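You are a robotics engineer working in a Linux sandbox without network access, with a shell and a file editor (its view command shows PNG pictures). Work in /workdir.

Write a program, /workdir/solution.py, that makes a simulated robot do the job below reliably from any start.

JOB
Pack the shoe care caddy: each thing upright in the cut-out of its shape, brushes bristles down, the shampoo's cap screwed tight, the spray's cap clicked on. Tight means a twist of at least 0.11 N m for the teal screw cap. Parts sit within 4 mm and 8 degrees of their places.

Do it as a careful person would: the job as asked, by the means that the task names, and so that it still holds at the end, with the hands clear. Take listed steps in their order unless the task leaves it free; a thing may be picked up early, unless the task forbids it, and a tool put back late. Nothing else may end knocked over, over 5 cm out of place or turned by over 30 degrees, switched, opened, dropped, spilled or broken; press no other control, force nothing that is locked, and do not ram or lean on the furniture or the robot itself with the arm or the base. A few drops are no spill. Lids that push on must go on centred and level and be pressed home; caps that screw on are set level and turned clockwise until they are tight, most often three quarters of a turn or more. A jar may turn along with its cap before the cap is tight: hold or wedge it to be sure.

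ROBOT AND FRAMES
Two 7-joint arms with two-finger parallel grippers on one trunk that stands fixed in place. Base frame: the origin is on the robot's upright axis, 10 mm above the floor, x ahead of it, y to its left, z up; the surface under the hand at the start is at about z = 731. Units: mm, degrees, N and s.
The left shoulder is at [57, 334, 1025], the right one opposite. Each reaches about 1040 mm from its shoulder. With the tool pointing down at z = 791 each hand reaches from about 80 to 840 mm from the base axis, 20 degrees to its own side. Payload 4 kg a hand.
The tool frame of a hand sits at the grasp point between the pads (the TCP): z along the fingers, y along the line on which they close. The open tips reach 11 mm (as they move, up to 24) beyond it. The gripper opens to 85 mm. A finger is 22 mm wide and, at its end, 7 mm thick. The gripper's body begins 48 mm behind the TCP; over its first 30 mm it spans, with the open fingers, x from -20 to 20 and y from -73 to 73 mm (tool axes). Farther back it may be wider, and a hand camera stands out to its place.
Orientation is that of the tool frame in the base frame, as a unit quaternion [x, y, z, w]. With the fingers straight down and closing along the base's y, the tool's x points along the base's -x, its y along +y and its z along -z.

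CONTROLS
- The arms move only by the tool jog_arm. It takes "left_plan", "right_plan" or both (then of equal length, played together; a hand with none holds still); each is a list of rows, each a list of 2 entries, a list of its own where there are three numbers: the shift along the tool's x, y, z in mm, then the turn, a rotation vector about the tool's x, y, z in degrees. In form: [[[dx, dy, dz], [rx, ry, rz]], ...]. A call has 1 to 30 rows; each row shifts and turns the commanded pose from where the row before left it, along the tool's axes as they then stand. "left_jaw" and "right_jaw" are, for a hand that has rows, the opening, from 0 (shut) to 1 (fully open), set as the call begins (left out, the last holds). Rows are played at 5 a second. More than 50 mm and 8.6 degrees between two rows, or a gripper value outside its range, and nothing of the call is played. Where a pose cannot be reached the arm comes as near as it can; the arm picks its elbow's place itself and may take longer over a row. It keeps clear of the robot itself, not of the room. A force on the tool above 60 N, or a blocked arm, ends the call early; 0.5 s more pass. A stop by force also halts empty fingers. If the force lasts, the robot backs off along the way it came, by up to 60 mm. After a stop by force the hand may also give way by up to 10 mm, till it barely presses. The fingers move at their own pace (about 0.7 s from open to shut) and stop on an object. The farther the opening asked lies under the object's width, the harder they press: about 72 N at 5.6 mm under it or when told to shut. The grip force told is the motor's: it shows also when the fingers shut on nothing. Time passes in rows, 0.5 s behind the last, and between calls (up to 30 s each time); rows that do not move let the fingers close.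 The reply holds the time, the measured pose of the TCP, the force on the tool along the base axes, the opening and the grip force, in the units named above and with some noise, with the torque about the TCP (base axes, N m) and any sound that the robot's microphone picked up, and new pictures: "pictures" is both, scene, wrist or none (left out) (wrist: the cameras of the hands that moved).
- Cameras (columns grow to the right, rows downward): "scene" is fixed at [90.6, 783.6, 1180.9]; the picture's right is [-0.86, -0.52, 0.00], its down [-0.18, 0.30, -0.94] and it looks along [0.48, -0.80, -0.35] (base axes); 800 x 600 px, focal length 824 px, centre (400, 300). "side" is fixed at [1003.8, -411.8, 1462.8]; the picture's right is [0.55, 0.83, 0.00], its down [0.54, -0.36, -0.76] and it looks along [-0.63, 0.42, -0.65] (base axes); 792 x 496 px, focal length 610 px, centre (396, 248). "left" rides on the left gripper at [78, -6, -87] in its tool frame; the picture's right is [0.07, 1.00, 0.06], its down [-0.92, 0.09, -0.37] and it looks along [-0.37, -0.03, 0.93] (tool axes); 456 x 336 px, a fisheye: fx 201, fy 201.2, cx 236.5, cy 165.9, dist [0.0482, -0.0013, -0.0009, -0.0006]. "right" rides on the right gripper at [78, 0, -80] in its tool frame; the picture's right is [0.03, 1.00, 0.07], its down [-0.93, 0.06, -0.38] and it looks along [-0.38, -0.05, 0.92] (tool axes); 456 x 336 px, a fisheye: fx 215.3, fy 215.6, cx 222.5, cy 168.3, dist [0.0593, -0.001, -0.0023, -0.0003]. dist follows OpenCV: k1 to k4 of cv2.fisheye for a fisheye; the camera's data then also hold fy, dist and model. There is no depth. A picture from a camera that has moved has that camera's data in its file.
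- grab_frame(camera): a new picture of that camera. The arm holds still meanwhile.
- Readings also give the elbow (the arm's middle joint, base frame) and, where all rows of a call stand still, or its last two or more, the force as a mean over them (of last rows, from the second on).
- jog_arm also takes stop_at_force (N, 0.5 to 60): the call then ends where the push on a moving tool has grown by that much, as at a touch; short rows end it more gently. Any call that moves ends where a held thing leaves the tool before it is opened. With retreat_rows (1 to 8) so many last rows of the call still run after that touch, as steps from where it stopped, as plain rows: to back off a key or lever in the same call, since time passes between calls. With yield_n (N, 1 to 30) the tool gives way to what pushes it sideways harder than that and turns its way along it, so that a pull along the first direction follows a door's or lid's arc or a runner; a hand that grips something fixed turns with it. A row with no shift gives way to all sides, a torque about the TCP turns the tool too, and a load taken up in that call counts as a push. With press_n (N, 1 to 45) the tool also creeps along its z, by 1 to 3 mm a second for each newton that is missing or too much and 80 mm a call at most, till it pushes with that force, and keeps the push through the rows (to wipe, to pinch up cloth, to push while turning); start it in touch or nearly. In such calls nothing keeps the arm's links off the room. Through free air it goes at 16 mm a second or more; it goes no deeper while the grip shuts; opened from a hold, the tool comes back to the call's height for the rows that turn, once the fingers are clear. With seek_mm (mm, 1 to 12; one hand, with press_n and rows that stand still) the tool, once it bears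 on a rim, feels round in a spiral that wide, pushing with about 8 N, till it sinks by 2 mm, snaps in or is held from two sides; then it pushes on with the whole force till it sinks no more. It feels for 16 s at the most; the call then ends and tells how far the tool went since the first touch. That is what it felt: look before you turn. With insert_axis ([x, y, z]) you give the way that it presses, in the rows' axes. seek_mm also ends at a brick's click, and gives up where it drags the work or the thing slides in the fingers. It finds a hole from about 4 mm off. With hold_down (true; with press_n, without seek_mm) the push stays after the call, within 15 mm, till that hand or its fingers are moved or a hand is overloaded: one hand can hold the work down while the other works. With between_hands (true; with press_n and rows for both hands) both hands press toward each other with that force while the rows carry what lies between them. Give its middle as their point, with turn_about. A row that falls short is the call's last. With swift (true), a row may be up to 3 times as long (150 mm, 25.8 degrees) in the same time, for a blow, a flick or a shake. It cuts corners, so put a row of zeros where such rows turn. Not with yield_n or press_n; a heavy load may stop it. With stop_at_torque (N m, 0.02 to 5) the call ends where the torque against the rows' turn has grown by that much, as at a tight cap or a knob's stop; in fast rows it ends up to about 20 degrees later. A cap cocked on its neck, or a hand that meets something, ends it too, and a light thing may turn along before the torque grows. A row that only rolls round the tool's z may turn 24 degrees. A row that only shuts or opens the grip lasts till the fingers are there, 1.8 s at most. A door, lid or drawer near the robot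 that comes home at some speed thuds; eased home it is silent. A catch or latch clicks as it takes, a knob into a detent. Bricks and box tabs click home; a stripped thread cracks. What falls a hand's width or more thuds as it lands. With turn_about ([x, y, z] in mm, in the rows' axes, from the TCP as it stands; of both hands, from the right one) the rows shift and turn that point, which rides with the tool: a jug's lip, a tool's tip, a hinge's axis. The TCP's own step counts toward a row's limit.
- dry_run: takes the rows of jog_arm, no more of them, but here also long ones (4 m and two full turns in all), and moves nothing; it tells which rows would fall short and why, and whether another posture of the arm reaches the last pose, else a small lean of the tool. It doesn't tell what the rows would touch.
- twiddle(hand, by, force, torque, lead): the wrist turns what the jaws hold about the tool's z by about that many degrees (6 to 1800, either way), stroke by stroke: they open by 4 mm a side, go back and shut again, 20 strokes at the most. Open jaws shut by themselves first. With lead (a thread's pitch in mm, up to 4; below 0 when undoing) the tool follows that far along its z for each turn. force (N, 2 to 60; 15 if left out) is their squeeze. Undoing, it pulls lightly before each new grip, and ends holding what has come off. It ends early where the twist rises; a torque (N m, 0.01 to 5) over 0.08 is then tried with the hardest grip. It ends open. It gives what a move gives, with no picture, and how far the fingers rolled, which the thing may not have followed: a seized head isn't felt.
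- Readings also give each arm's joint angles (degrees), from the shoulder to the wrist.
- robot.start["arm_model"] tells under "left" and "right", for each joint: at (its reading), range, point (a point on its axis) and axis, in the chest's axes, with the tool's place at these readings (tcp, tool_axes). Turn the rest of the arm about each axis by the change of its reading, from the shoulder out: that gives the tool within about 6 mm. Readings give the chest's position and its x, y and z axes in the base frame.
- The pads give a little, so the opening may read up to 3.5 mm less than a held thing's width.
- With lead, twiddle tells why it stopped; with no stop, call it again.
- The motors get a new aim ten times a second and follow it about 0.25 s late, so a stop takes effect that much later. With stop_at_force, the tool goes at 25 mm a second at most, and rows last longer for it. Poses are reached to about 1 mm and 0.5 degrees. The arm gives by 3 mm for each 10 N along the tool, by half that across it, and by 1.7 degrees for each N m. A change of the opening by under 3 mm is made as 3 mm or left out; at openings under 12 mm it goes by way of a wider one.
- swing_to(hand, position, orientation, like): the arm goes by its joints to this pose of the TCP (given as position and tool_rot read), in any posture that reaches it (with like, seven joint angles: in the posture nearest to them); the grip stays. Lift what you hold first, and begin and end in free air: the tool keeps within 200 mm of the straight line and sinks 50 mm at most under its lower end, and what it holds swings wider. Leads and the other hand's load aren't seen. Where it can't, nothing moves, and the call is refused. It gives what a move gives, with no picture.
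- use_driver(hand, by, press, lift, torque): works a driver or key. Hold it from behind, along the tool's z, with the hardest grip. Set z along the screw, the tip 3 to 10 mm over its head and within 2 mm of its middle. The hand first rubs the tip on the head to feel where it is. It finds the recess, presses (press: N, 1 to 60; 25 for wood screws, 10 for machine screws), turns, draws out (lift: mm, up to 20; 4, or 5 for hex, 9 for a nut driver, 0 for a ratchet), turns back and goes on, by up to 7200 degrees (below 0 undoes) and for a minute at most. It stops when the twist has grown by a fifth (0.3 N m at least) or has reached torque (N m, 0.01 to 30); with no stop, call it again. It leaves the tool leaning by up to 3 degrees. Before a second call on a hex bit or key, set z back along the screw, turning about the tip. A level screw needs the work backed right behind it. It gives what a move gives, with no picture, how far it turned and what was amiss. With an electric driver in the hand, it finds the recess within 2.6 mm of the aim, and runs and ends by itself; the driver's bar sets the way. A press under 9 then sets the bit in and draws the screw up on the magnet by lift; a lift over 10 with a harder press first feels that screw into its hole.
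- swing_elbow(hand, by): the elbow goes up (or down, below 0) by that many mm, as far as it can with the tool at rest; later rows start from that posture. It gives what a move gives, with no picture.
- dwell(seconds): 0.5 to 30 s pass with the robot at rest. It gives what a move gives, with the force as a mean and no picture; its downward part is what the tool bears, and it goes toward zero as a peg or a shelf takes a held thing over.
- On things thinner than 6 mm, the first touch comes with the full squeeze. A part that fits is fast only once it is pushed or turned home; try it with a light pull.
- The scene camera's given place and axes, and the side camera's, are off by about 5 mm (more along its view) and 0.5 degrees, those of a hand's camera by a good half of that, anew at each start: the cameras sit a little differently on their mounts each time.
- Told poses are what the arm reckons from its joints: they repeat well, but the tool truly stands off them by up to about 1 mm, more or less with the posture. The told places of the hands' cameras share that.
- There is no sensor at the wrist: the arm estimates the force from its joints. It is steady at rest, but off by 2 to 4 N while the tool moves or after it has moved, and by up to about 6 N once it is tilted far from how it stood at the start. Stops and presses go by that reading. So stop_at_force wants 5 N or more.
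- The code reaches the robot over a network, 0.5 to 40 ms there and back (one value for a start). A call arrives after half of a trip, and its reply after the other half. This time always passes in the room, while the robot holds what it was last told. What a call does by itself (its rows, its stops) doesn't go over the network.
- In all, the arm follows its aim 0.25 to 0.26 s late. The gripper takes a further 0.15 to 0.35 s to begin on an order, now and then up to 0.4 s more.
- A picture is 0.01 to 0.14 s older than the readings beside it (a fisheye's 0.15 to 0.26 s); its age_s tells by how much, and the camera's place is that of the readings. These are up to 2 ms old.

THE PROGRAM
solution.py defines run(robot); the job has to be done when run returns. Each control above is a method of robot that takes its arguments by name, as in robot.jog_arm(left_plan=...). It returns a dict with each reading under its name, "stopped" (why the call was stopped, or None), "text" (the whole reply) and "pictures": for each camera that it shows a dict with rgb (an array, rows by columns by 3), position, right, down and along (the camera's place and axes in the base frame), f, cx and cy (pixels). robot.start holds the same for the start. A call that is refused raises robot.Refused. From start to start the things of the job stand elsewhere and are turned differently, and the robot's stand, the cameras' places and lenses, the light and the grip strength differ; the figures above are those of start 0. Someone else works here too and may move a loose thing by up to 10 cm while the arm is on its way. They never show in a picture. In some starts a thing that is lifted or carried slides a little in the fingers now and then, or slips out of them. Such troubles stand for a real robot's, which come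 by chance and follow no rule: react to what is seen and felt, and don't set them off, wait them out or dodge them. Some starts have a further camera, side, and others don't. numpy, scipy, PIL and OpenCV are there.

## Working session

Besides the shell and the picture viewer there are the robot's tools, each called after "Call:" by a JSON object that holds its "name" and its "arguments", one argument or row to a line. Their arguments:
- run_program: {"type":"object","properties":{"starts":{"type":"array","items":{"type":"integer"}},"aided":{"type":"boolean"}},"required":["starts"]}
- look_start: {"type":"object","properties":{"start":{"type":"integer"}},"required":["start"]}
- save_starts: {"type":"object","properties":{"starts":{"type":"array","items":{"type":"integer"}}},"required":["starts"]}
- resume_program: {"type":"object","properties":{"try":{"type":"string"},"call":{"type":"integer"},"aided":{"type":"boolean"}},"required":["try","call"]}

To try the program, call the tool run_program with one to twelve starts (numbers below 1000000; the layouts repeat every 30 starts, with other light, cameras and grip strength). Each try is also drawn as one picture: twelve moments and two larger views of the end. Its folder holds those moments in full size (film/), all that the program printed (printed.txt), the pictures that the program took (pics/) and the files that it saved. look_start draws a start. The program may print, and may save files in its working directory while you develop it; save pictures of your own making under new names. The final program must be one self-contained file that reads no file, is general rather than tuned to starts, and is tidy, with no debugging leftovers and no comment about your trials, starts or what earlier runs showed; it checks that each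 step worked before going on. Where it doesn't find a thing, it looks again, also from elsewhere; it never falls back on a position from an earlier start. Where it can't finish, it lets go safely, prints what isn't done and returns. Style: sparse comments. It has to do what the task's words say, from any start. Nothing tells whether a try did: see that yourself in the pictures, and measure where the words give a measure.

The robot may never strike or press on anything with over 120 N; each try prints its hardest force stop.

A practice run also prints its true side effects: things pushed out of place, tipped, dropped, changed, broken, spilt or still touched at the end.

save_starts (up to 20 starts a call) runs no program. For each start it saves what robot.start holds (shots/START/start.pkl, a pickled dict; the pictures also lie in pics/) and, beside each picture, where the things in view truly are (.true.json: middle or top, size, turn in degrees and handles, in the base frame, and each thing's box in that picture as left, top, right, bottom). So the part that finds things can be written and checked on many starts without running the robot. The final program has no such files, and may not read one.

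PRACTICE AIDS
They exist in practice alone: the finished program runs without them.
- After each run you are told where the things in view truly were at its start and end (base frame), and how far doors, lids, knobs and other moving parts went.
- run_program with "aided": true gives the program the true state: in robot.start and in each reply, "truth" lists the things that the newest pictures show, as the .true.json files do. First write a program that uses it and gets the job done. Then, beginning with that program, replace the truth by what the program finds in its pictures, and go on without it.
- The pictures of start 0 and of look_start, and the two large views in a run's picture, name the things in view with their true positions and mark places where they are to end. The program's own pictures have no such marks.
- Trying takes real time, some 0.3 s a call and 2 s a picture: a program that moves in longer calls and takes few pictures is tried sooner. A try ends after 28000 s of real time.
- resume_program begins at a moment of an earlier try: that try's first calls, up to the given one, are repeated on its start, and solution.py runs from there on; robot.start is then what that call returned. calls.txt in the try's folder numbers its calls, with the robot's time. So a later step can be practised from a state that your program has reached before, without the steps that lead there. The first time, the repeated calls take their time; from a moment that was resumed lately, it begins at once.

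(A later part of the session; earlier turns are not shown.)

```bash
cd /workdir; mkdir -p dev viz; cat > dev/tab.py <<'E'
import json,glob,pickle,sys,os
import numpy as np
def truth(s):
    T={}
    for f in glob.glob(f'/workdir/shots/{s}/pics/*.true.json'):
        for t in json.load(open(f))['things']: T[t['name']]=t
    return T
if __name__=='__main__':
    S=sorted(int(x) for x in os.listdir('/workdir/shots'))
    names=[]
    for s in S:
        for n in truth(s):
            if n not in names: names.append(n)
    for n in names:
        print(n)
        for s in S:
            t=truth(s).get(n)
            if t and 'size' in t: print('  ',s,t['centre'],t['size'],t['yaw'],t['tilt'],t['foot_top_z'])
E
python3 dev/tab.py
```

```text
shoe care caddy
   0 [548.0, 15.0, 758.0] [288.0, 195.0, 29.0] -77.0 0 [743.0, 772.0]
   1 [592.0, -13.0, 680.0] [258.0, 175.0, 26.0] 31.0 0 [667.0, 693.0]
   2 [578.0, -120.0, 709.0] [268.0, 182.0, 27.0] -96.0 0 [696.0, 722.0]
   3 [669.0, -21.0, 775.0] [288.0, 196.0, 29.0] -87.0 0 [760.0, 789.0]
   4 [693.0, 20.0, 713.0] [265.0, 180.0, 26.0] 101.0 0 [700.0, 726.0]
   5 [639.0, -22.0, 791.0] [299.0, 203.0, 30.0] -85.0 0 [776.0, 806.0]
   6 [562.0, 41.0, 768.0] [288.0, 196.0, 29.0] 11.0 0 [754.0, 783.0]
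   7 [648.0, 25.0, 703.0] [261.0, 177.0, 26.0] 97.0 0 [690.0, 716.0]
   8 [698.0, -73.0, 696.0] [259.0, 176.0, 26.0] -97.0 0 [683.0, 709.0]
   9 [648.0, -210.0, 794.0] [298.0, 202.0, 30.0] 82.0 0 [779.0, 809.0]
   10 [576.0, -78.0, 733.0] [272.0, 184.0, 27.0] -89.0 0 [720.0, 747.0]
   11 [675.0, 21.0, 723.0] [272.0, 184.0, 27.0] -71.0 0 [709.0, 736.0]
   12 [684.0, -152.0, 792.0] [294.0, 199.0, 29.0] -88.0 0 [777.0, 807.0]
   13 [575.0, -17.0, 708.0] [264.0, 179.0, 26.0] -86.0 0 [695.0, 722.0]
   14 [568.0, -74.0, 770.0] [288.0, 196.0, 29.0] -76.0 0 [755.0, 784.0]
   15 [639.0, -36.0, 782.0] [294.0, 200.0, 29.0] -73.0 0 [767.0, 796.0]
   16 [704.0, -34.0, 718.0] [268.0, 182.0, 27.0] -103.0 0 [704.0, 731.0]
   17 [685.0, 20.0, 772.0] [291.0, 198.0, 29.0] 178.0 0 [757.0, 787.0]
   18 [551.0, -3.0, 791.0] [295.0, 200.0, 29.0] 104.0 0 [776.0, 806.0]
   19 [581.0, -143.0, 728.0] [272.0, 184.0, 27.0] 22.0 0 [715.0, 742.0]
shoe shampoo bottle
   0 [604.0, 334.0, 795.0] [52.0, 30.0, 103.0] 164.0 0 [743.0, 846.0]
   1 [739.0, 212.0, 679.0] [47.0, 27.0, 92.0] 55.0 90 [656.0, 703.0]
   2 [614.0, 111.0, 743.0] [49.0, 28.0, 96.0] 52.0 0 [696.0, 791.0]
   3 [426.0, 217.0, 812.0] [53.0, 30.0, 103.0] -104.0 0 [760.0, 863.0]
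   4 [701.0, 378.0, 747.0] [48.0, 28.0, 95.0] -32.0 0 [700.0, 794.0]
   5 [727.0, 335.0, 829.0] [54.0, 31.0, 107.0] 48.0 0 [776.0, 882.0]
   6 [640.0, 408.0, 805.0] [53.0, 30.0, 103.0] -74.0 0 [754.0, 857.0]
   7 [452.0, 212.0, 736.0] [48.0, 27.0, 93.0] -138.0 0 [690.0, 783.0]
   8 [699.0, 192.0, 729.0] [47.0, 27.0, 93.0] 106.0 0 [683.0, 775.0]
   9 [625.0, 47.0, 832.0] [54.0, 31.0, 106.0] 165.0 0 [779.0, 885.0]
   10 [680.0, 118.0, 768.0] [49.0, 29.0, 97.0] -152.0 0 [720.0, 817.0]
   11 [480.0, -10.0, 758.0] [49.0, 29.0, 97.0] -21.0 0 [709.0, 806.0]
   12 [473.0, -177.0, 830.0] [54.0, 31.0, 105.0] -17.0 0 [777.0, 882.0]
   13 [457.0, 190.0, 742.0] [48.0, 28.0, 94.0] -136.0 0 [695.0, 790.0]
   14 [639.0, 169.0, 807.0] [53.0, 30.0, 103.0] 32.0 0 [755.0, 858.0]
   15 [561.0, 168.0, 820.0] [54.0, 31.0, 105.0] 158.0 0 [767.0, 872.0]
   16 [514.0, 58.0, 752.0] [49.0, 28.0, 96.0] 115.0 0 [704.0, 800.0]
   17 [697.0, 232.0, 809.0] [53.0, 31.0, 104.0] -15.0 0 [757.0, 861.0]
   18 [364.0, 19.0, 829.0] [54.0, 31.0, 105.0] -149.0 0 [776.0, 882.0]
   19 [370.0, 104.0, 763.0] [50.0, 29.0, 97.0] 147.0 0 [715.0, 812.0]
rain guard spray can
   0 [606.0, -195.0, 802.0] [41.0, 41.0, 118.0] -10.0 0 [743.0, 862.0]
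   1 [367.0, -381.0, 720.0] [37.0, 37.0, 106.0] -105.0 0 [667.0, 773.0]
   2 [611.0, -360.0, 751.0] [38.0, 38.0, 110.0] 63.0 0 [696.0, 806.0]
   3 [704.0, -257.0, 820.0] [41.0, 41.0, 118.0] -15.0 0 [760.0, 879.0]
   4 [514.0, -320.0, 754.0] [38.0, 38.0, 109.0] -84.0 0 [700.0, 808.0]
   5 [751.0, -314.0, 837.0] [43.0, 43.0, 123.0] -25.0 0 [776.0, 898.0]
   6 [706.0, -190.0, 813.0] [41.0, 41.0, 118.0] -38.0 0 [754.0, 872.0]
   7 [509.0, -290.0, 743.0] [37.0, 37.0, 107.0] -76.0 0 [690.0, 797.0]
   8 [549.0, -407.0, 736.0] [37.0, 37.0, 107.0] -150.0 0 [683.0, 789.0]
   9 [534.0, -544.0, 840.0] [43.0, 43.0, 122.0] 107.0 0 [779.0, 901.0]
   10 [367.0, -257.0, 775.0] [39.0, 39.0, 112.0] -113.0 0 [720.0, 831.0]
   11 [650.0, -258.0, 765.0] [39.0, 39.0, 112.0] -173.0 0 [709.0, 821.0]
   12 [664.0, -544.0, 838.0] [42.0, 42.0, 121.0] -28.0 0 [777.0, 898.0]
   13 [448.0, -380.0, 749.0] [38.0, 38.0, 109.0] -46.0 0 [695.0, 804.0]
   14 [617.0, -459.0, 814.0] [41.0, 41.0, 118.0] 103.0 0 [755.0, 874.0]
   15 [571.0, -433.0, 827.0] [42.0, 42.0, 121.0] 59.0 0 [767.0, 888.0]
   16 [514.0, -394.0, 759.0] [38.0, 38.0, 110.0] -103.0 0 [704.0, 814.0]
   17 [746.0, -326.0, 817.0] [42.0, 42.0, 120.0] 28.0 0 [757.0, 877.0]
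   18 [470.0, -305.0, 837.0] [42.0, 42.0, 121.0] 27.0 0 [776.0, 897.0]
   19 [457.0, -573.0, 722.0] [39.0, 39.0, 112.0] -177.0 90 [699.0, 745.0]
whitener stick
   0 [448.0, 346.0, 783.0] [25.0, 29.0, 80.0] -28.0 0 [743.0, 823.0]
   1 [485.0, 287.0, 703.0] [22.0, 26.0, 72.0] 158.0 0 [667.0, 739.0]
   2 [547.0, 96.0, 733.0] [23.0, 27.0, 75.0] 15.0 0 [696.0, 770.0]
   3 [686.0, 177.0, 801.0] [25.0, 29.0, 80.0] 101.0 0 [760.0, 841.0]
   4 [669.0, 264.0, 737.0] [23.0, 26.0, 74.0] 22.0 0 [700.0, 774.0]
   5 [744.0, 288.0, 817.0] [26.0, 30.0, 83.0] -98.0 0 [776.0, 859.0]
   6 [677.0, 244.0, 794.0] [25.0, 29.0, 80.0] 52.0 0 [754.0, 834.0]
   7 [500.0, 158.0, 726.0] [23.0, 26.0, 73.0] 173.0 0 [690.0, 763.0]
   8 [788.0, 128.0, 719.0] [22.0, 26.0, 72.0] -53.0 0 [683.0, 755.0]
   9 [542.0, 110.0, 820.0] [26.0, 30.0, 83.0] 1.0 0 [779.0, 862.0]
   10 [360.0, 190.0, 757.0] [24.0, 27.0, 76.0] -148.0 0 [720.0, 795.0]
   11 [434.0, 196.0, 747.0] [24.0, 27.0, 76.0] -163.0 0 [709.0, 785.0]
   12 [792.0, 89.0, 818.0] [25.0, 29.0, 82.0] 71.0 0 [777.0, 859.0]
   13 [571.0, 301.0, 732.0] [23.0, 26.0, 74.0] 92.0 0 [695.0, 769.0]
   14 [518.0, 141.0, 795.0] [25.0, 29.0, 80.0] 26.0 0 [755.0, 835.0]
   15 [655.0, 341.0, 808.0] [25.0, 29.0, 82.0] -50.0 0 [767.0, 849.0]
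   16 [666.0, 144.0, 742.0] [23.0, 27.0, 75.0] -58.0 0 [704.0, 779.0]
   17 [743.0, 196.0, 798.0] [25.0, 29.0, 81.0] -19.0 0 [757.0, 839.0]
   18 [443.0, 318.0, 817.0] [26.0, 29.0, 82.0] -112.0 0 [776.0, 859.0]
   19 [712.0, 151.0, 715.0] [24.0, 27.0, 76.0] 87.0 90 [697.0, 733.0]
red lace packet
   0 [356.0, -144.0, 772.0] [35.0, 35.0, 58.0] -170.0 0 [743.0, 801.0]
   1 [558.0, -239.0, 693.0] [31.0, 31.0, 52.0] -10.0 0 [667.0, 719.0]
   2 [351.0, -280.0, 722.0] [32.0, 32.0, 54.0] 42.0 0 [696.0, 749.0]
   3 [495.0, -327.0, 789.0] [35.0, 35.0, 58.0] -159.0 0 [760.0, 818.0]
   4 [574.0, -312.0, 726.0] [32.0, 32.0, 53.0] -12.0 0 [700.0, 753.0]
   5 [459.0, -269.0, 806.0] [36.0, 36.0, 60.0] -87.0 0 [776.0, 835.0]
   6 [592.0, -390.0, 759.0] [35.0, 35.0, 58.0] -90.0 90 [741.0, 776.0]
   7 [506.0, -111.0, 716.0] [32.0, 32.0, 52.0] 161.0 0 [690.0, 742.0]
   8 [761.0, -273.0, 709.0] [31.0, 31.0, 52.0] -45.0 0 [683.0, 735.0]
   9 [492.0, -365.0, 808.0] [36.0, 36.0, 60.0] -8.0 0 [779.0, 838.0]
   10 [596.0, -370.0, 747.0] [33.0, 33.0, 54.0] -98.0 0 [720.0, 774.0]
   11 [504.0, -110.0, 736.0] [33.0, 33.0, 54.0] 53.0 0 [709.0, 764.0]
   12 [767.0, -444.0, 807.0] [36.0, 36.0, 59.0] -109.0 0 [777.0, 836.0]
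   13 [449.0, -326.0, 722.0] [32.0, 32.0, 53.0] -96.0 0 [695.0, 748.0]
   14 [435.0, -135.0, 784.0] [35.0, 35.0, 58.0] 117.0 0 [755.0, 813.0]
   15 [722.0, -393.0, 796.0] [36.0, 36.0, 59.0] -147.0 0 [767.0, 826.0]
   16 [628.0, -389.0, 731.0] [33.0, 33.0, 54.0] -70.0 0 [704.0, 758.0]
   17 [489.0, -403.0, 787.0] [35.0, 35.0, 58.0] 6.0 0 [757.0, 816.0]
   18 [364.0, -248.0, 806.0] [36.0, 36.0, 59.0] -172.0 0 [776.0, 835.0]
   19 [468.0, -413.0, 742.0] [33.0, 33.0, 54.0] -59.0 0 [715.0, 769.0]
long sole brush
   0 [389.0, -318.0, 762.0] [121.0, 33.0, 37.0] -51.0 0 [743.0, 780.0]
   1 [403.0, -229.0, 684.0] [109.0, 29.0, 33.0] 52.0 0 [667.0, 700.0]
   2 [399.0, -349.0, 713.0] [113.0, 31.0, 34.0] 108.0 0 [696.0, 730.0]
   3 [662.0, -400.0, 779.0] [122.0, 33.0, 37.0] 156.0 0 [760.0, 797.0]
   4 [493.0, 125.0, 717.0] [112.0, 30.0, 34.0] -17.0 0 [700.0, 734.0]
   5 [539.0, -245.0, 795.0] [126.0, 34.0, 38.0] 125.0 0 [776.0, 814.0]
   6 [679.0, -267.0, 772.0] [122.0, 33.0, 37.0] -30.0 0 [754.0, 791.0]
   7 [619.0, -286.0, 707.0] [110.0, 30.0, 34.0] -7.0 0 [690.0, 723.0]
   8 [541.0, -260.0, 699.0] [109.0, 30.0, 33.0] 35.0 0 [683.0, 716.0]
   9 [421.0, -565.0, 798.0] [126.0, 34.0, 38.0] -167.0 0 [779.0, 817.0]
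   10 [422.0, -100.0, 737.0] [115.0, 31.0, 35.0] 59.0 0 [720.0, 755.0]
   11 [659.0, -394.0, 727.0] [115.0, 31.0, 35.0] 4.0 0 [709.0, 744.0]
   12 [615.0, -366.0, 796.0] [124.0, 34.0, 38.0] -155.0 0 [777.0, 815.0]
   13 [634.0, -264.0, 712.0] [111.0, 30.0, 34.0] 62.0 0 [695.0, 729.0]
   14 [356.0, -180.0, 774.0] [121.0, 33.0, 37.0] -88.0 0 [755.0, 792.0]
   15 [478.0, -281.0, 786.0] [124.0, 34.0, 38.0] 75.0 0 [767.0, 805.0]
   16 [664.0, -258.0, 721.0] [113.0, 31.0, 35.0] 117.0 0 [704.0, 739.0]
   17 [615.0, -382.0, 776.0] [123.0, 33.0, 37.0] 42.0 0 [757.0, 795.0]
   18 [361.0, -177.0, 795.0] [124.0, 34.0, 38.0] 143.0 0 [776.0, 814.0]
   19 [632.0, -390.0, 732.0] [115.0, 31.0, 35.0] -96.0 0 [715.0, 750.0]
oval soft brush
   0 [656.0, 186.0, 762.0] [83.0, 32.0, 37.0] 126.0 0 [743.0, 780.0]
   1 [621.0, 272.0, 684.0] [74.0, 29.0, 33.0] 128.0 0 [667.0, 700.0]
   2 [422.0, 35.0, 713.0] [77.0, 30.0, 34.0] 168.0 0 [696.0, 730.0]
   3 [558.0, 339.0, 779.0] [83.0, 32.0, 37.0] -87.0 0 [760.0, 797.0]
   4 [599.0, 377.0, 717.0] [76.0, 30.0, 34.0] 152.0 0 [700.0, 734.0]
   5 [412.0, -28.0, 795.0] [86.0, 33.0, 38.0] -90.0 0 [776.0, 814.0]
   6 [347.0, 309.0, 772.0] [83.0, 32.0, 37.0] 14.0 0 [754.0, 791.0]
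   7 [552.0, 367.0, 707.0] [75.0, 29.0, 34.0] 97.0 0 [690.0, 723.0]
   8 [582.0, 139.0, 699.0] [74.0, 29.0, 33.0] 139.0 0 [683.0, 716.0]
   9 [429.0, 28.0, 798.0] [86.0, 33.0, 38.0] -133.0 0 [779.0, 817.0]
   10 [500.0, 119.0, 737.0] [78.0, 30.0, 35.0] -17.0 0 [720.0, 755.0]
   11 [638.0, 378.0, 713.0] [78.0, 30.0, 35.0] -13.0 90 [698.0, 728.0]
   12 [605.0, 182.0, 796.0] [84.0, 33.0, 38.0] -34.0 0 [777.0, 815.0]
   13 [416.0, 278.0, 712.0] [76.0, 30.0, 34.0] -165.0 0 [695.0, 729.0]
   14 [572.0, 244.0, 774.0] [83.0, 32.0, 37.0] -90.0 0 [755.0, 792.0]
   15 [690.0, 206.0, 786.0] [84.0, 33.0, 38.0] 61.0 0 [767.0, 805.0]
   16 [798.0, 279.0, 721.0] [77.0, 30.0, 35.0] -174.0 0 [704.0, 739.0]
   17 [703.0, 331.0, 776.0] [84.0, 33.0, 37.0] -116.0 0 [757.0, 795.0]
   18 [315.0, 128.0, 795.0] [85.0, 33.0, 38.0] 153.0 0 [776.0, 814.0]
   19 [502.0, 227.0, 732.0] [78.0, 30.0, 35.0] -14.0 0 [715.0, 750.0]
yellow suede eraser
   0 [501.0, 212.0, 761.0] [47.0, 25.0, 35.0] -91.0 0 [743.0, 778.0]
   1 [536.0, -298.0, 683.0] [42.0, 22.0, 31.0] -150.0 0 [667.0, 698.0]
   2 [428.0, -453.0, 712.0] [44.0, 23.0, 32.0] 141.0 0 [696.0, 728.0]
   3 [481.0, -169.0, 778.0] [47.0, 25.0, 35.0] -147.0 0 [760.0, 795.0]
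   4 [453.0, -25.0, 716.0] [43.0, 23.0, 32.0] 45.0 0 [700.0, 732.0]
   5 [435.0, 130.0, 794.0] [49.0, 26.0, 36.0] -25.0 0 [776.0, 812.0]
   6 [404.0, -255.0, 771.0] [47.0, 25.0, 35.0] -160.0 0 [754.0, 789.0]
   7 [440.0, 22.0, 706.0] [43.0, 22.0, 32.0] -78.0 0 [690.0, 722.0]
   8 [499.0, 110.0, 698.0] [43.0, 22.0, 31.0] -152.0 0 [683.0, 714.0]
   9 [530.0, 36.0, 797.0] [49.0, 26.0, 36.0] 65.0 0 [779.0, 815.0]
   10 [657.0, -259.0, 736.0] [45.0, 23.0, 33.0] -31.0 0 [720.0, 753.0]
   11 [396.0, 36.0, 726.0] [45.0, 23.0, 33.0] 113.0 0 [709.0, 742.0]
   12 [436.0, -380.0, 795.0] [48.0, 25.0, 36.0] 48.0 0 [777.0, 813.0]
   13 [437.0, -131.0, 711.0] [43.0, 23.0, 32.0] 34.0 0 [695.0, 727.0]
   14 [374.0, -57.0, 773.0] [47.0, 25.0, 35.0] 109.0 0 [755.0, 790.0]
   15 [765.0, -272.0, 785.0] [48.0, 25.0, 36.0] 43.0 0 [767.0, 803.0]
   16 [535.0, 141.0, 721.0] [44.0, 23.0, 33.0] 109.0 0 [704.0, 737.0]
   17 [488.0, -190.0, 775.0] [48.0, 25.0, 35.0] -90.0 0 [757.0, 793.0]
   18 [614.0, -233.0, 794.0] [48.0, 25.0, 36.0] -31.0 0 [776.0, 812.0]
   19 [405.0, -411.0, 731.0] [45.0, 23.0, 33.0] -179.0 0 [715.0, 748.0]
leather wax tin
   0 [393.0, 176.0, 759.0] [55.0, 55.0, 31.0] -158.0 0 [743.0, 775.0]
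   1 [396.0, 70.0, 681.0] [50.0, 50.0, 28.0] -1.0 0 [667.0, 695.0]
   2 [354.0, -96.0, 710.0] [51.0, 51.0, 29.0] 162.0 0 [696.0, 725.0]
   3 [633.0, 163.0, 776.0] [55.0, 55.0, 31.0] 155.0 0 [760.0, 792.0]
   4 [717.0, 279.0, 714.0] [51.0, 51.0, 29.0] 44.0 0 [700.0, 729.0]
   5 [562.0, 236.0, 792.0] [57.0, 57.0, 33.0] -115.0 0 [776.0, 808.0]
   6 [412.0, -184.0, 770.0] [55.0, 55.0, 31.0] -96.0 0 [754.0, 785.0]
   7 [484.0, 70.0, 704.0] [50.0, 50.0, 28.0] -78.0 0 [690.0, 718.0]
   8 [506.0, 11.0, 697.0] [50.0, 50.0, 28.0] 147.0 0 [683.0, 711.0]
   9 [561.0, 240.0, 795.0] [57.0, 57.0, 32.0] -53.0 0 [779.0, 811.0]
   10 [494.0, 278.0, 734.0] [52.0, 52.0, 30.0] -43.0 0 [720.0, 749.0]
   11 [393.0, 102.0, 724.0] [52.0, 52.0, 30.0] -66.0 0 [709.0, 739.0]
   12 [603.0, 97.0, 793.0] [56.0, 56.0, 32.0] 178.0 0 [777.0, 809.0]
   13 [393.0, 103.0, 710.0] [51.0, 51.0, 29.0] 142.0 0 [695.0, 724.0]
   14 [395.0, -313.0, 771.0] [55.0, 55.0, 31.0] 32.0 0 [755.0, 787.0]
   15 [454.0, -34.0, 783.0] [56.0, 56.0, 32.0] -139.0 0 [767.0, 799.0]
   16 [516.0, -188.0, 719.0] [52.0, 52.0, 29.0] -121.0 0 [704.0, 733.0]
   17 [437.0, 25.0, 773.0] [56.0, 56.0, 32.0] -158.0 0 [757.0, 789.0]
   18 [416.0, 254.0, 792.0] [57.0, 57.0, 32.0] 139.0 0 [776.0, 809.0]
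   19 [320.0, -35.0, 727.0] [52.0, 52.0, 30.0] 0.0 26 [702.0, 753.0]
teal screw cap
   0 [416.0, -35.0, 752.0] [27.0, 27.0, 19.0] -123.0 0 [743.0, 762.0]
   1 [446.0, 184.0, 675.0] [24.0, 24.0, 17.0] -113.0 0 [667.0, 684.0]
   2 [464.0, 185.0, 704.0] [25.0, 25.0, 17.0] 70.0 0 [696.0, 713.0]
   3 [491.0, 126.0, 770.0] [27.0, 27.0, 19.0] -167.0 0 [760.0, 779.0]
   4 [545.0, 330.0, 708.0] [25.0, 25.0, 17.0] 93.0 0 [700.0, 717.0]
   5 [605.0, 336.0, 785.0] [28.0, 28.0, 19.0] -146.0 0 [776.0, 795.0]
   6 [497.0, 406.0, 763.0] [27.0, 27.0, 19.0] 108.0 0 [754.0, 772.0]
   7 [422.0, 276.0, 698.0] [24.0, 24.0, 17.0] -151.0 0 [690.0, 707.0]
   8 [589.0, 221.0, 691.0] [24.0, 24.0, 17.0] -1.0 0 [683.0, 699.0]
   9 [456.0, 181.0, 788.0] [28.0, 28.0, 19.0] -15.0 0 [779.0, 798.0]
   10 [711.0, -32.0, 720.0] [25.0, 25.0, 17.0] -98.0 90 [706.0, 735.0]
   11 [458.0, 84.0, 718.0] [25.0, 25.0, 17.0] 8.0 0 [709.0, 727.0]
   12 [451.0, 119.0, 787.0] [27.0, 27.0, 19.0] 77.0 0 [777.0, 796.0]
   13 [550.0, 187.0, 704.0] [25.0, 25.0, 17.0] 149.0 0 [695.0, 712.0]
   14 [322.0, 42.0, 764.0] [27.0, 27.0, 19.0] 44.0 0 [755.0, 774.0]
   15 [609.0, 300.0, 777.0] [27.0, 27.0, 19.0] -60.0 0 [767.0, 786.0]
   16 [612.0, 302.0, 713.0] [25.0, 25.0, 17.0] 145.0 0 [704.0, 721.0]
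   17 [606.0, 284.0, 767.0] [27.0, 27.0, 19.0] 93.0 0 [757.0, 776.0]
   18 [579.0, 263.0, 786.0] [27.0, 27.0, 19.0] 89.0 0 [776.0, 795.0]
   19 [347.0, -132.0, 724.0] [25.0, 25.0, 17.0] -178.0 0 [715.0, 732.0]
white spray cap
   0 [523.0, -177.0, 759.0] [42.0, 42.0, 31.0] 163.0 0 [743.0, 774.0]
   1 [553.0, -398.0, 681.0] [38.0, 38.0, 28.0] -11.0 0 [667.0, 695.0]
   2 [410.0, -153.0, 710.0] [39.0, 39.0, 29.0] -160.0 0 [696.0, 724.0]
   3 [541.0, -404.0, 776.0] [42.0, 42.0, 31.0] -74.0 0 [760.0, 791.0]
   4 [646.0, -277.0, 714.0] [39.0, 39.0, 28.0] 140.0 0 [700.0, 728.0]
   5 [419.0, -156.0, 792.0] [44.0, 44.0, 32.0] 93.0 0 [776.0, 808.0]
   6 [369.0, -56.0, 769.0] [42.0, 42.0, 31.0] 34.0 0 [754.0, 785.0]
   7 [661.0, -223.0, 704.0] [38.0, 38.0, 28.0] -22.0 0 [690.0, 718.0]
   8 [654.0, -403.0, 697.0] [38.0, 38.0, 28.0] -89.0 0 [683.0, 710.0]
   9 [724.0, -530.0, 795.0] [43.0, 43.0, 32.0] -51.0 0 [779.0, 811.0]
   10 [460.0, -360.0, 734.0] [40.0, 40.0, 29.0] 105.0 0 [720.0, 749.0]
   11 [446.0, -161.0, 724.0] [40.0, 40.0, 29.0] 132.0 0 [709.0, 738.0]
   12 [510.0, -443.0, 793.0] [43.0, 43.0, 31.0] 4.0 0 [777.0, 809.0]
   13 [373.0, -159.0, 709.0] [39.0, 39.0, 28.0] 172.0 0 [695.0, 723.0]
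   14 [681.0, -305.0, 771.0] [42.0, 42.0, 31.0] -17.0 0 [755.0, 786.0]
   15 [635.0, -418.0, 783.0] [43.0, 43.0, 32.0] 99.0 0 [767.0, 799.0]
   16 [811.0, -277.0, 719.0] [39.0, 39.0, 29.0] 35.0 0 [704.0, 733.0]
   17 [422.0, -149.0, 773.0] [42.0, 42.0, 31.0] -68.0 0 [757.0, 789.0]
   18 [602.0, -282.0, 792.0] [43.0, 43.0, 32.0] -126.0 0 [776.0, 808.0]
   19 [676.0, -269.0, 729.0] [40.0, 40.0, 29.0] -133.0 0 [715.0, 744.0]
care kit work board
   0 [507.0, -3.0, 737.0] [802.0, 360.0, 12.0] -91.0 0 [731.0, 743.0]
   1 [516.0, -60.0, 661.0] [718.0, 322.0, 11.0] -93.0 0 [656.0, 667.0]
   2 [506.0, -126.0, 690.0] [746.0, 335.0, 11.0] -96.0 0 [684.0, 696.0]
   3 [608.0, -23.0, 754.0] [804.0, 361.0, 12.0] -87.0 0 [748.0, 760.0]
   4 [597.0, 33.0, 694.0] [737.0, 331.0, 11.0] -90.0 0 [688.0, 700.0]
   5 [587.0, -17.0, 769.0] [832.0, 373.0, 13.0] -88.0 0 [763.0, 776.0]
   6 [530.0, 56.0, 748.0] [803.0, 360.0, 12.0] -84.0 0 [741.0, 754.0]
   7 [579.0, 69.0, 684.0] [726.0, 326.0, 11.0] -86.0 0 [679.0, 690.0]
   8 [645.0, -57.0, 677.0] [722.0, 324.0, 11.0] -90.0 0 [672.0, 683.0]
   9 [573.0, -156.0, 772.0] [831.0, 373.0, 13.0] -91.0 0 [766.0, 779.0]
   10 [512.0, -73.0, 714.0] [757.0, 340.0, 12.0] -90.0 0 [708.0, 720.0]
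   11 [568.0, -39.0, 703.0] [757.0, 340.0, 12.0] -84.0 0 [698.0, 709.0]
   12 [617.0, -141.0, 771.0] [818.0, 367.0, 13.0] -92.0 0 [765.0, 777.0]
   13 [528.0, -28.0, 690.0] [736.0, 330.0, 11.0] -90.0 0 [684.0, 695.0]
   14 [510.0, -96.0, 749.0] [803.0, 360.0, 12.0] -84.0 0 [743.0, 755.0]
   15 [580.0, -28.0, 761.0] [819.0, 368.0, 13.0] -85.0 0 [754.0, 767.0]
   16 [648.0, -50.0, 698.0] [748.0, 336.0, 12.0] -90.0 0 [693.0, 704.0]
   17 [596.0, -8.0, 751.0] [811.0, 364.0, 12.0] -91.0 0 [745.0, 757.0]
   18 [459.0, 4.0, 770.0] [821.0, 369.0, 13.0] -84.0 0 [764.0, 776.0]
   19 [501.0, -106.0, 709.0] [757.0, 340.0, 12.0] -87.0 0 [703.0, 715.0]
dish soap flip lid
white left trainer tongue
green brush pot
   1 [687.0, 362.0, 697.0] [81.0, 79.0, 81.0] 116.0 0 [656.0, 737.0]
   2 [639.0, 304.0, 722.0] [84.0, 82.0, 77.0] 105.0 0 [684.0, 761.0]
   4 [756.0, 477.0, 729.0] [89.0, 86.0, 80.0] 63.0 0 [688.0, 769.0]
   5 [745.0, 516.0, 811.0] [97.0, 94.0, 97.0] 85.0 0 [763.0, 860.0]
   6 [657.0, 556.0, 788.0] [96.0, 93.0, 92.0] 86.0 0 [741.0, 834.0]
   7 [652.0, 513.0, 719.0] [92.0, 89.0, 80.0] 133.0 0 [679.0, 759.0]
   8 [801.0, 373.0, 714.0] [84.0, 82.0, 84.0] 50.0 0 [672.0, 756.0]
   9 [709.0, 333.0, 813.0] [95.0, 92.0, 94.0] 45.0 0 [766.0, 860.0]
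   10 [629.0, 385.0, 748.0] [92.0, 90.0, 81.0] 61.0 0 [708.0, 789.0]
   13 [706.0, 431.0, 726.0] [91.0, 88.0, 84.0] 87.0 0 [684.0, 768.0]
   14 [605.0, 410.0, 783.0] [89.0, 87.0, 81.0] 96.0 0 [743.0, 824.0]
   15 [739.0, 507.0, 796.0] [92.0, 90.0, 83.0] 124.0 0 [754.0, 838.0]
   18 [538.0, 504.0, 809.0] [95.0, 93.0, 90.0] 148.0 0 [764.0, 854.0]
red brush pot
   1 [641.0, 464.0, 697.0] [81.0, 79.0, 81.0] 72.0 0 [656.0, 737.0]
   4 [720.0, 579.0, 729.0] [89.0, 86.0, 80.0] 90.0 0 [688.0, 769.0]
   5 [648.0, 585.0, 811.0] [97.0, 94.0, 97.0] 74.0 0 [763.0, 860.0]
   6 [595.0, 662.0, 788.0] [96.0, 93.0, 92.0] 96.0 0 [741.0, 834.0]
   7 [660.0, 614.0, 719.0] [92.0, 89.0, 80.0] 94.0 0 [679.0, 759.0]
   8 [758.0, 479.0, 714.0] [84.0, 82.0, 84.0] 90.0 0 [672.0, 756.0]
   10 [633.0, 488.0, 748.0] [92.0, 90.0, 81.0] 90.0 0 [708.0, 789.0]
   13 [596.0, 513.0, 726.0] [91.0, 88.0, 84.0] 92.0 0 [684.0, 768.0]
   15 [618.0, 572.0, 796.0] [92.0, 90.0, 83.0] 123.0 0 [754.0, 838.0]
   16 [728.0, 475.0, 731.0] [88.0, 86.0, 77.0] 118.0 0 [693.0, 770.0]
   17 [736.0, 591.0, 787.0] [92.0, 89.0, 84.0] 89.0 0 [745.0, 829.0]
dish soap bottle
   2 [821.0, 333.0, 801.0] [84.0, 54.0, 233.0] 165.0 0 [684.0, 917.0]
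   4 [857.0, 486.0, 798.0] [76.0, 49.0, 220.0] -138.0 0 [688.0, 909.0]
   5 [866.0, 533.0, 892.0] [90.0, 58.0, 258.0] 147.0 0 [763.0, 1021.0]
   6 [776.0, 599.0, 877.0] [87.0, 56.0, 272.0] -176.0 0 [741.0, 1013.0]
   7 [794.0, 543.0, 792.0] [81.0, 52.0, 226.0] -162.0 0 [679.0, 904.0]
   8 [901.0, 394.0, 787.0] [75.0, 48.0, 230.0] -129.0 0 [672.0, 902.0]
   10 [766.0, 419.0, 828.0] [78.0, 50.0, 240.0] -158.0 0 [708.0, 948.0]
   13 [814.0, 414.0, 797.0] [82.0, 53.0, 227.0] -162.0 0 [684.0, 910.0]
   18 [665.0, 506.0, 904.0] [93.0, 60.0, 281.0] -157.0 0 [764.0, 1045.0]
yellow soap tub
   6 [838.0, 450.0, 786.0] [133.0, 133.0, 89.0] 125.0 0 [741.0, 831.0]
   7 [854.0, 406.0, 722.0] [123.0, 123.0, 87.0] 139.0 0 [679.0, 766.0]
   18 [801.0, 419.0, 810.0] [145.0, 145.0, 92.0] 113.0 0 [764.0, 855.0]
```

```bash
cd /workdir; python3 -c "
import cv2,numpy as np
for nm,(a,b) in {'a':(0,6),'b':(6,12)}.items():
    ims=[cv2.resize(cv2.imread(f'shots/{s}/pics/000_scene.png'),(640,480),interpolation=cv2.INTER_AREA) for s in range(a,b)]
    cv2.imwrite(f'viz/scene_{nm}.png',np.vstack([np.hstack(ims[:3]),np.hstack(ims[3:])]))
ims=[cv2.imread(f'shots/{s}/pics/000_right.png') for s in range(12)]
print([i.shape for i in ims])
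cv2.imwrite('viz/right_a.png',np.vstack([np.hstack(ims[i*4:i*4+4]) for i in range(3)]))
"
```

```text
[(336, 456, 3), (336, 456, 3), (336, 456, 3), (336, 456, 3), (336, 456, 3), (336, 456, 3), (336, 456, 3), (336, 456, 3), (336, 456, 3), (336, 456, 3), (336, 456, 3), (336, 456, 3)]
```

View /workdir/viz/scene_a.png

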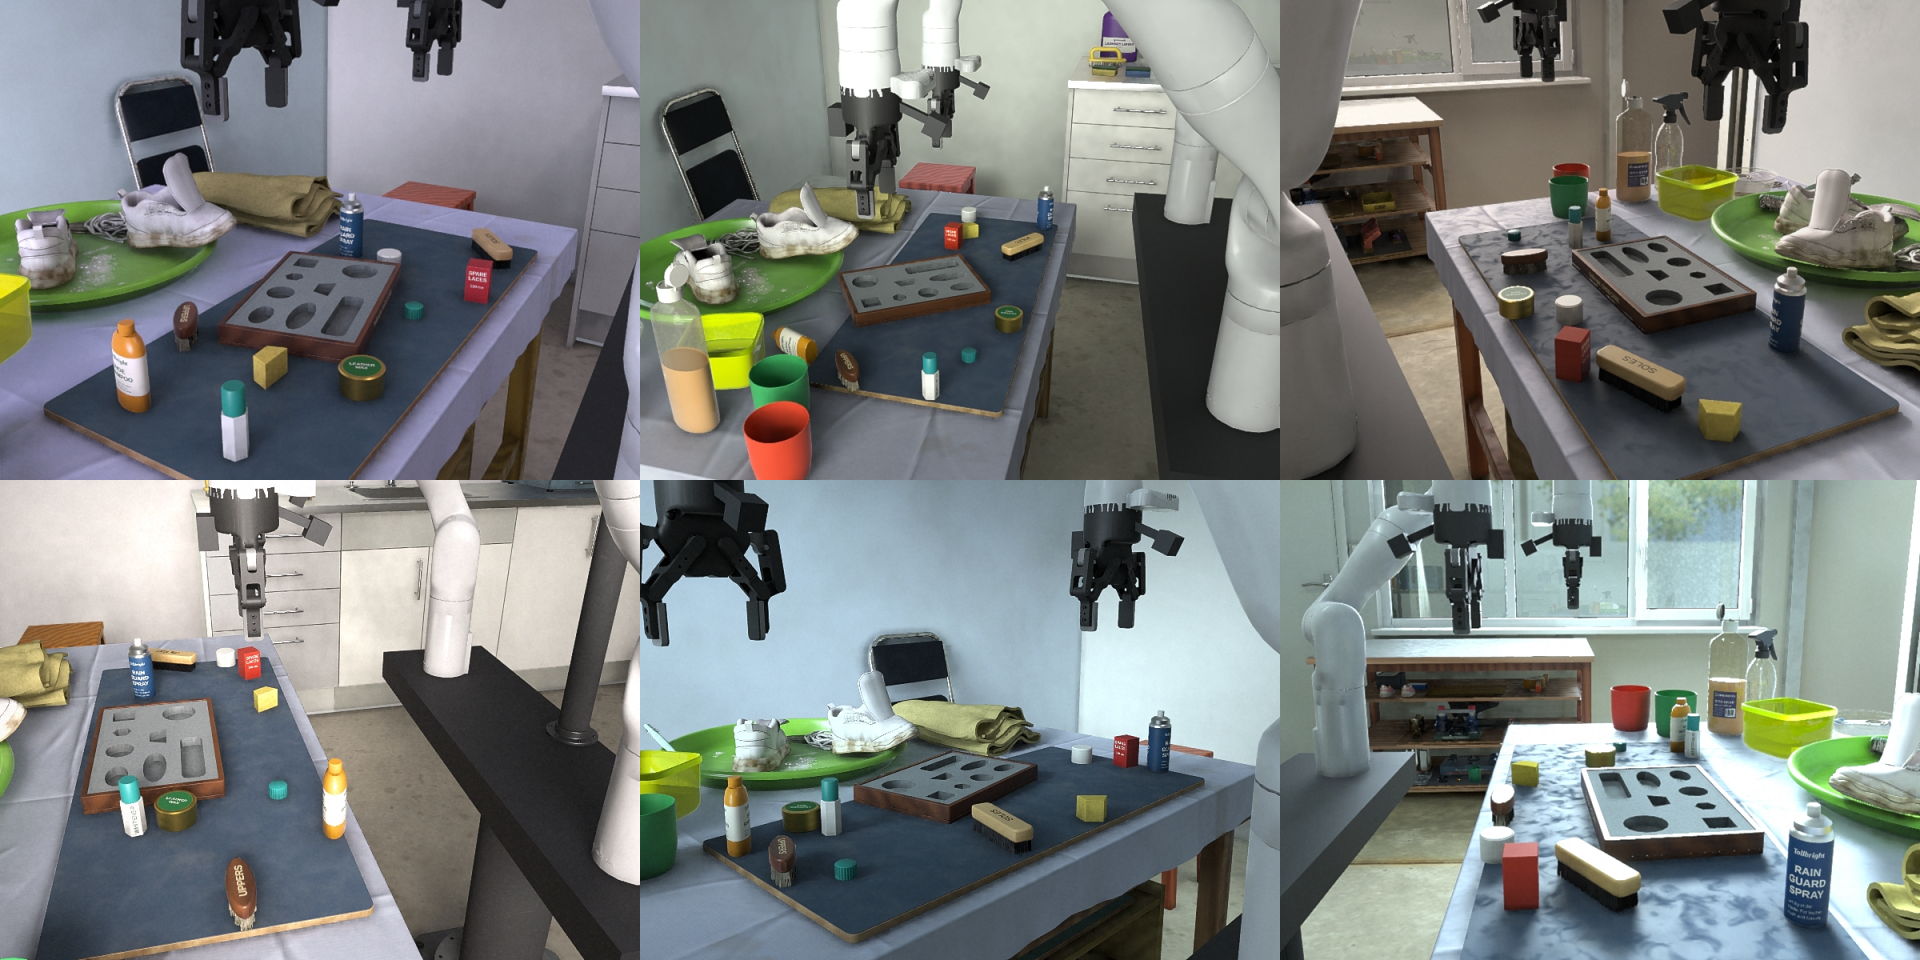

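View /workdir/viz/right_a.png

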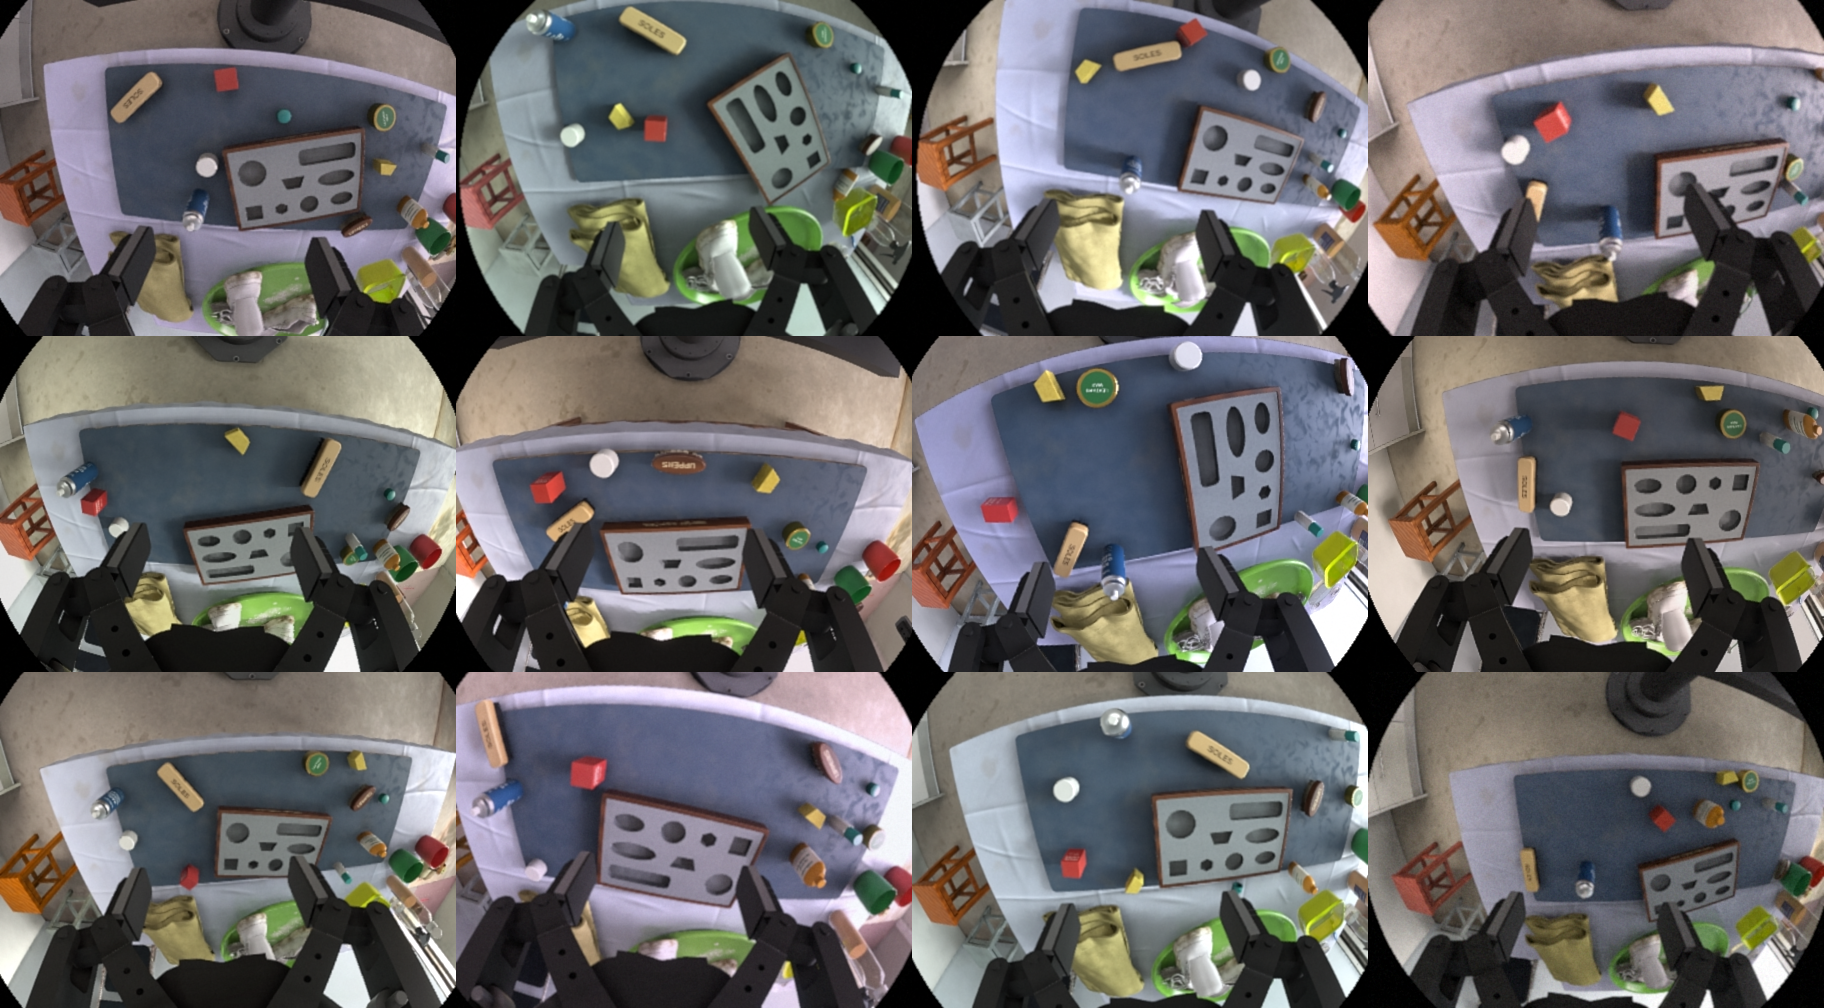

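Call:
{"name": "save_starts", "arguments": {
  "starts": [20,21,22,23,24,25,26,27,28,29,30,31,36,40,41,49,61,79,1000,54321]
}}

```text
shots/20: start.pkl, pics/000_scene.true.json, pics/000_right.true.json, pics/000_left.true.json, pics/000_side.true.json
shots/21: start.pkl, pics/000_scene.true.json, pics/000_right.true.json, pics/000_left.true.json, pics/000_side.true.json
shots/22: start.pkl, pics/000_scene.true.json, pics/000_right.true.json, pics/000_left.true.json, pics/000_side.true.json
shots/23: start.pkl, pics/000_scene.true.json, pics/000_right.true.json, pics/000_left.true.json, pics/000_side.true.json
shots/24: start.pkl, pics/000_scene.true.json, pics/000_right.true.json, pics/000_left.true.json, pics/000_side.true.json
shots/25: start.pkl, pics/000_scene.true.json, pics/000_right.true.json, pics/000_left.true.json, pics/000_side.true.json
shots/26: start.pkl, pics/000_scene.true.json, pics/000_right.true.json, pics/000_left.true.json, pics/000_side.true.json
shots/27: start.pkl, pics/000_scene.true.json, pics/000_right.true.json, pics/000_left.true.json, pics/000_side.true.json
shots/28: start.pkl, pics/000_scene.true.json, pics/000_right.true.json, pics/000_left.true.json, pics/000_side.true.json
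shots/29: start.pkl, pics/000_scene.true.json, pics/000_right.true.json, pics/000_left.true.json, pics/000_side.true.json
shots/30: start.pkl, pics/000_scene.true.json, pics/000_right.true.json, pics/000_left.true.json, pics/000_side.true.json
shots/31: start.pkl, pics/000_scene.true.json, pics/000_right.true.json, pics/000_left.true.json, pics/000_side.true.json
shots/36: start.pkl, pics/000_scene.true.json, pics/000_right.true.json, pics/000_left.true.json, pics/000_side.true.json
shots/40: start.pkl, pics/000_scene.true.json, pics/000_right.true.json, pics/000_left.true.json, pics/000_side.true.json
shots/41: start.pkl, pics/000_scene.true.json, pics/000_right.true.json, pics/000_left.true.json, pics/000_side.true.json
shots/49: start.pkl, pics/000_scene.true.json, pics/000_right.true.json, pics/000_left.true.json, pics/000_side.true.json
shots/61: start.pkl, pics/000_scene.true.json, pics/000_right.true.json, pics/000_left.true.json, pics/000_side.true.json
shots/79: start.pkl, pics/000_scene.true.json, pics/000_right.true.json, pics/000_left.true.json, pics/000_side.true.json
shots/1000: start.pkl, pics/000_scene.true.json, pics/000_right.true.json, pics/000_left.true.json, pics/000_side.true.json
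shots/54321: start.pkl, pics/000_scene.true.json, pics/000_right.true.json, pics/000_left.true.json, pics/000_side.true.json
```

```bash
cd /workdir; python3 - <<'E'
import sys,os; sys.path.insert(0,'dev')
from tab import truth
import pickle
S=sorted(int(x) for x in os.listdir('shots'))
for s in S:
    T=truth(s); st=pickle.load(open(f'shots/{s}/start.pkl','rb'))
    print(s,'caddy',T['shoe care caddy']['centre'],T['shoe care caddy']['size'],T['shoe care caddy']['yaw'],'side' in st,[round(v) for v in st['scene']['position']],st['left_position'],st['right_position'])
    for n,t in T.items():
        if t.get('tilt',0)>0: print('      ',t)
E
```

```text
Traceback (most recent call last):
  File "<stdin>", line 7, in <module>
KeyError: 'scene'
```

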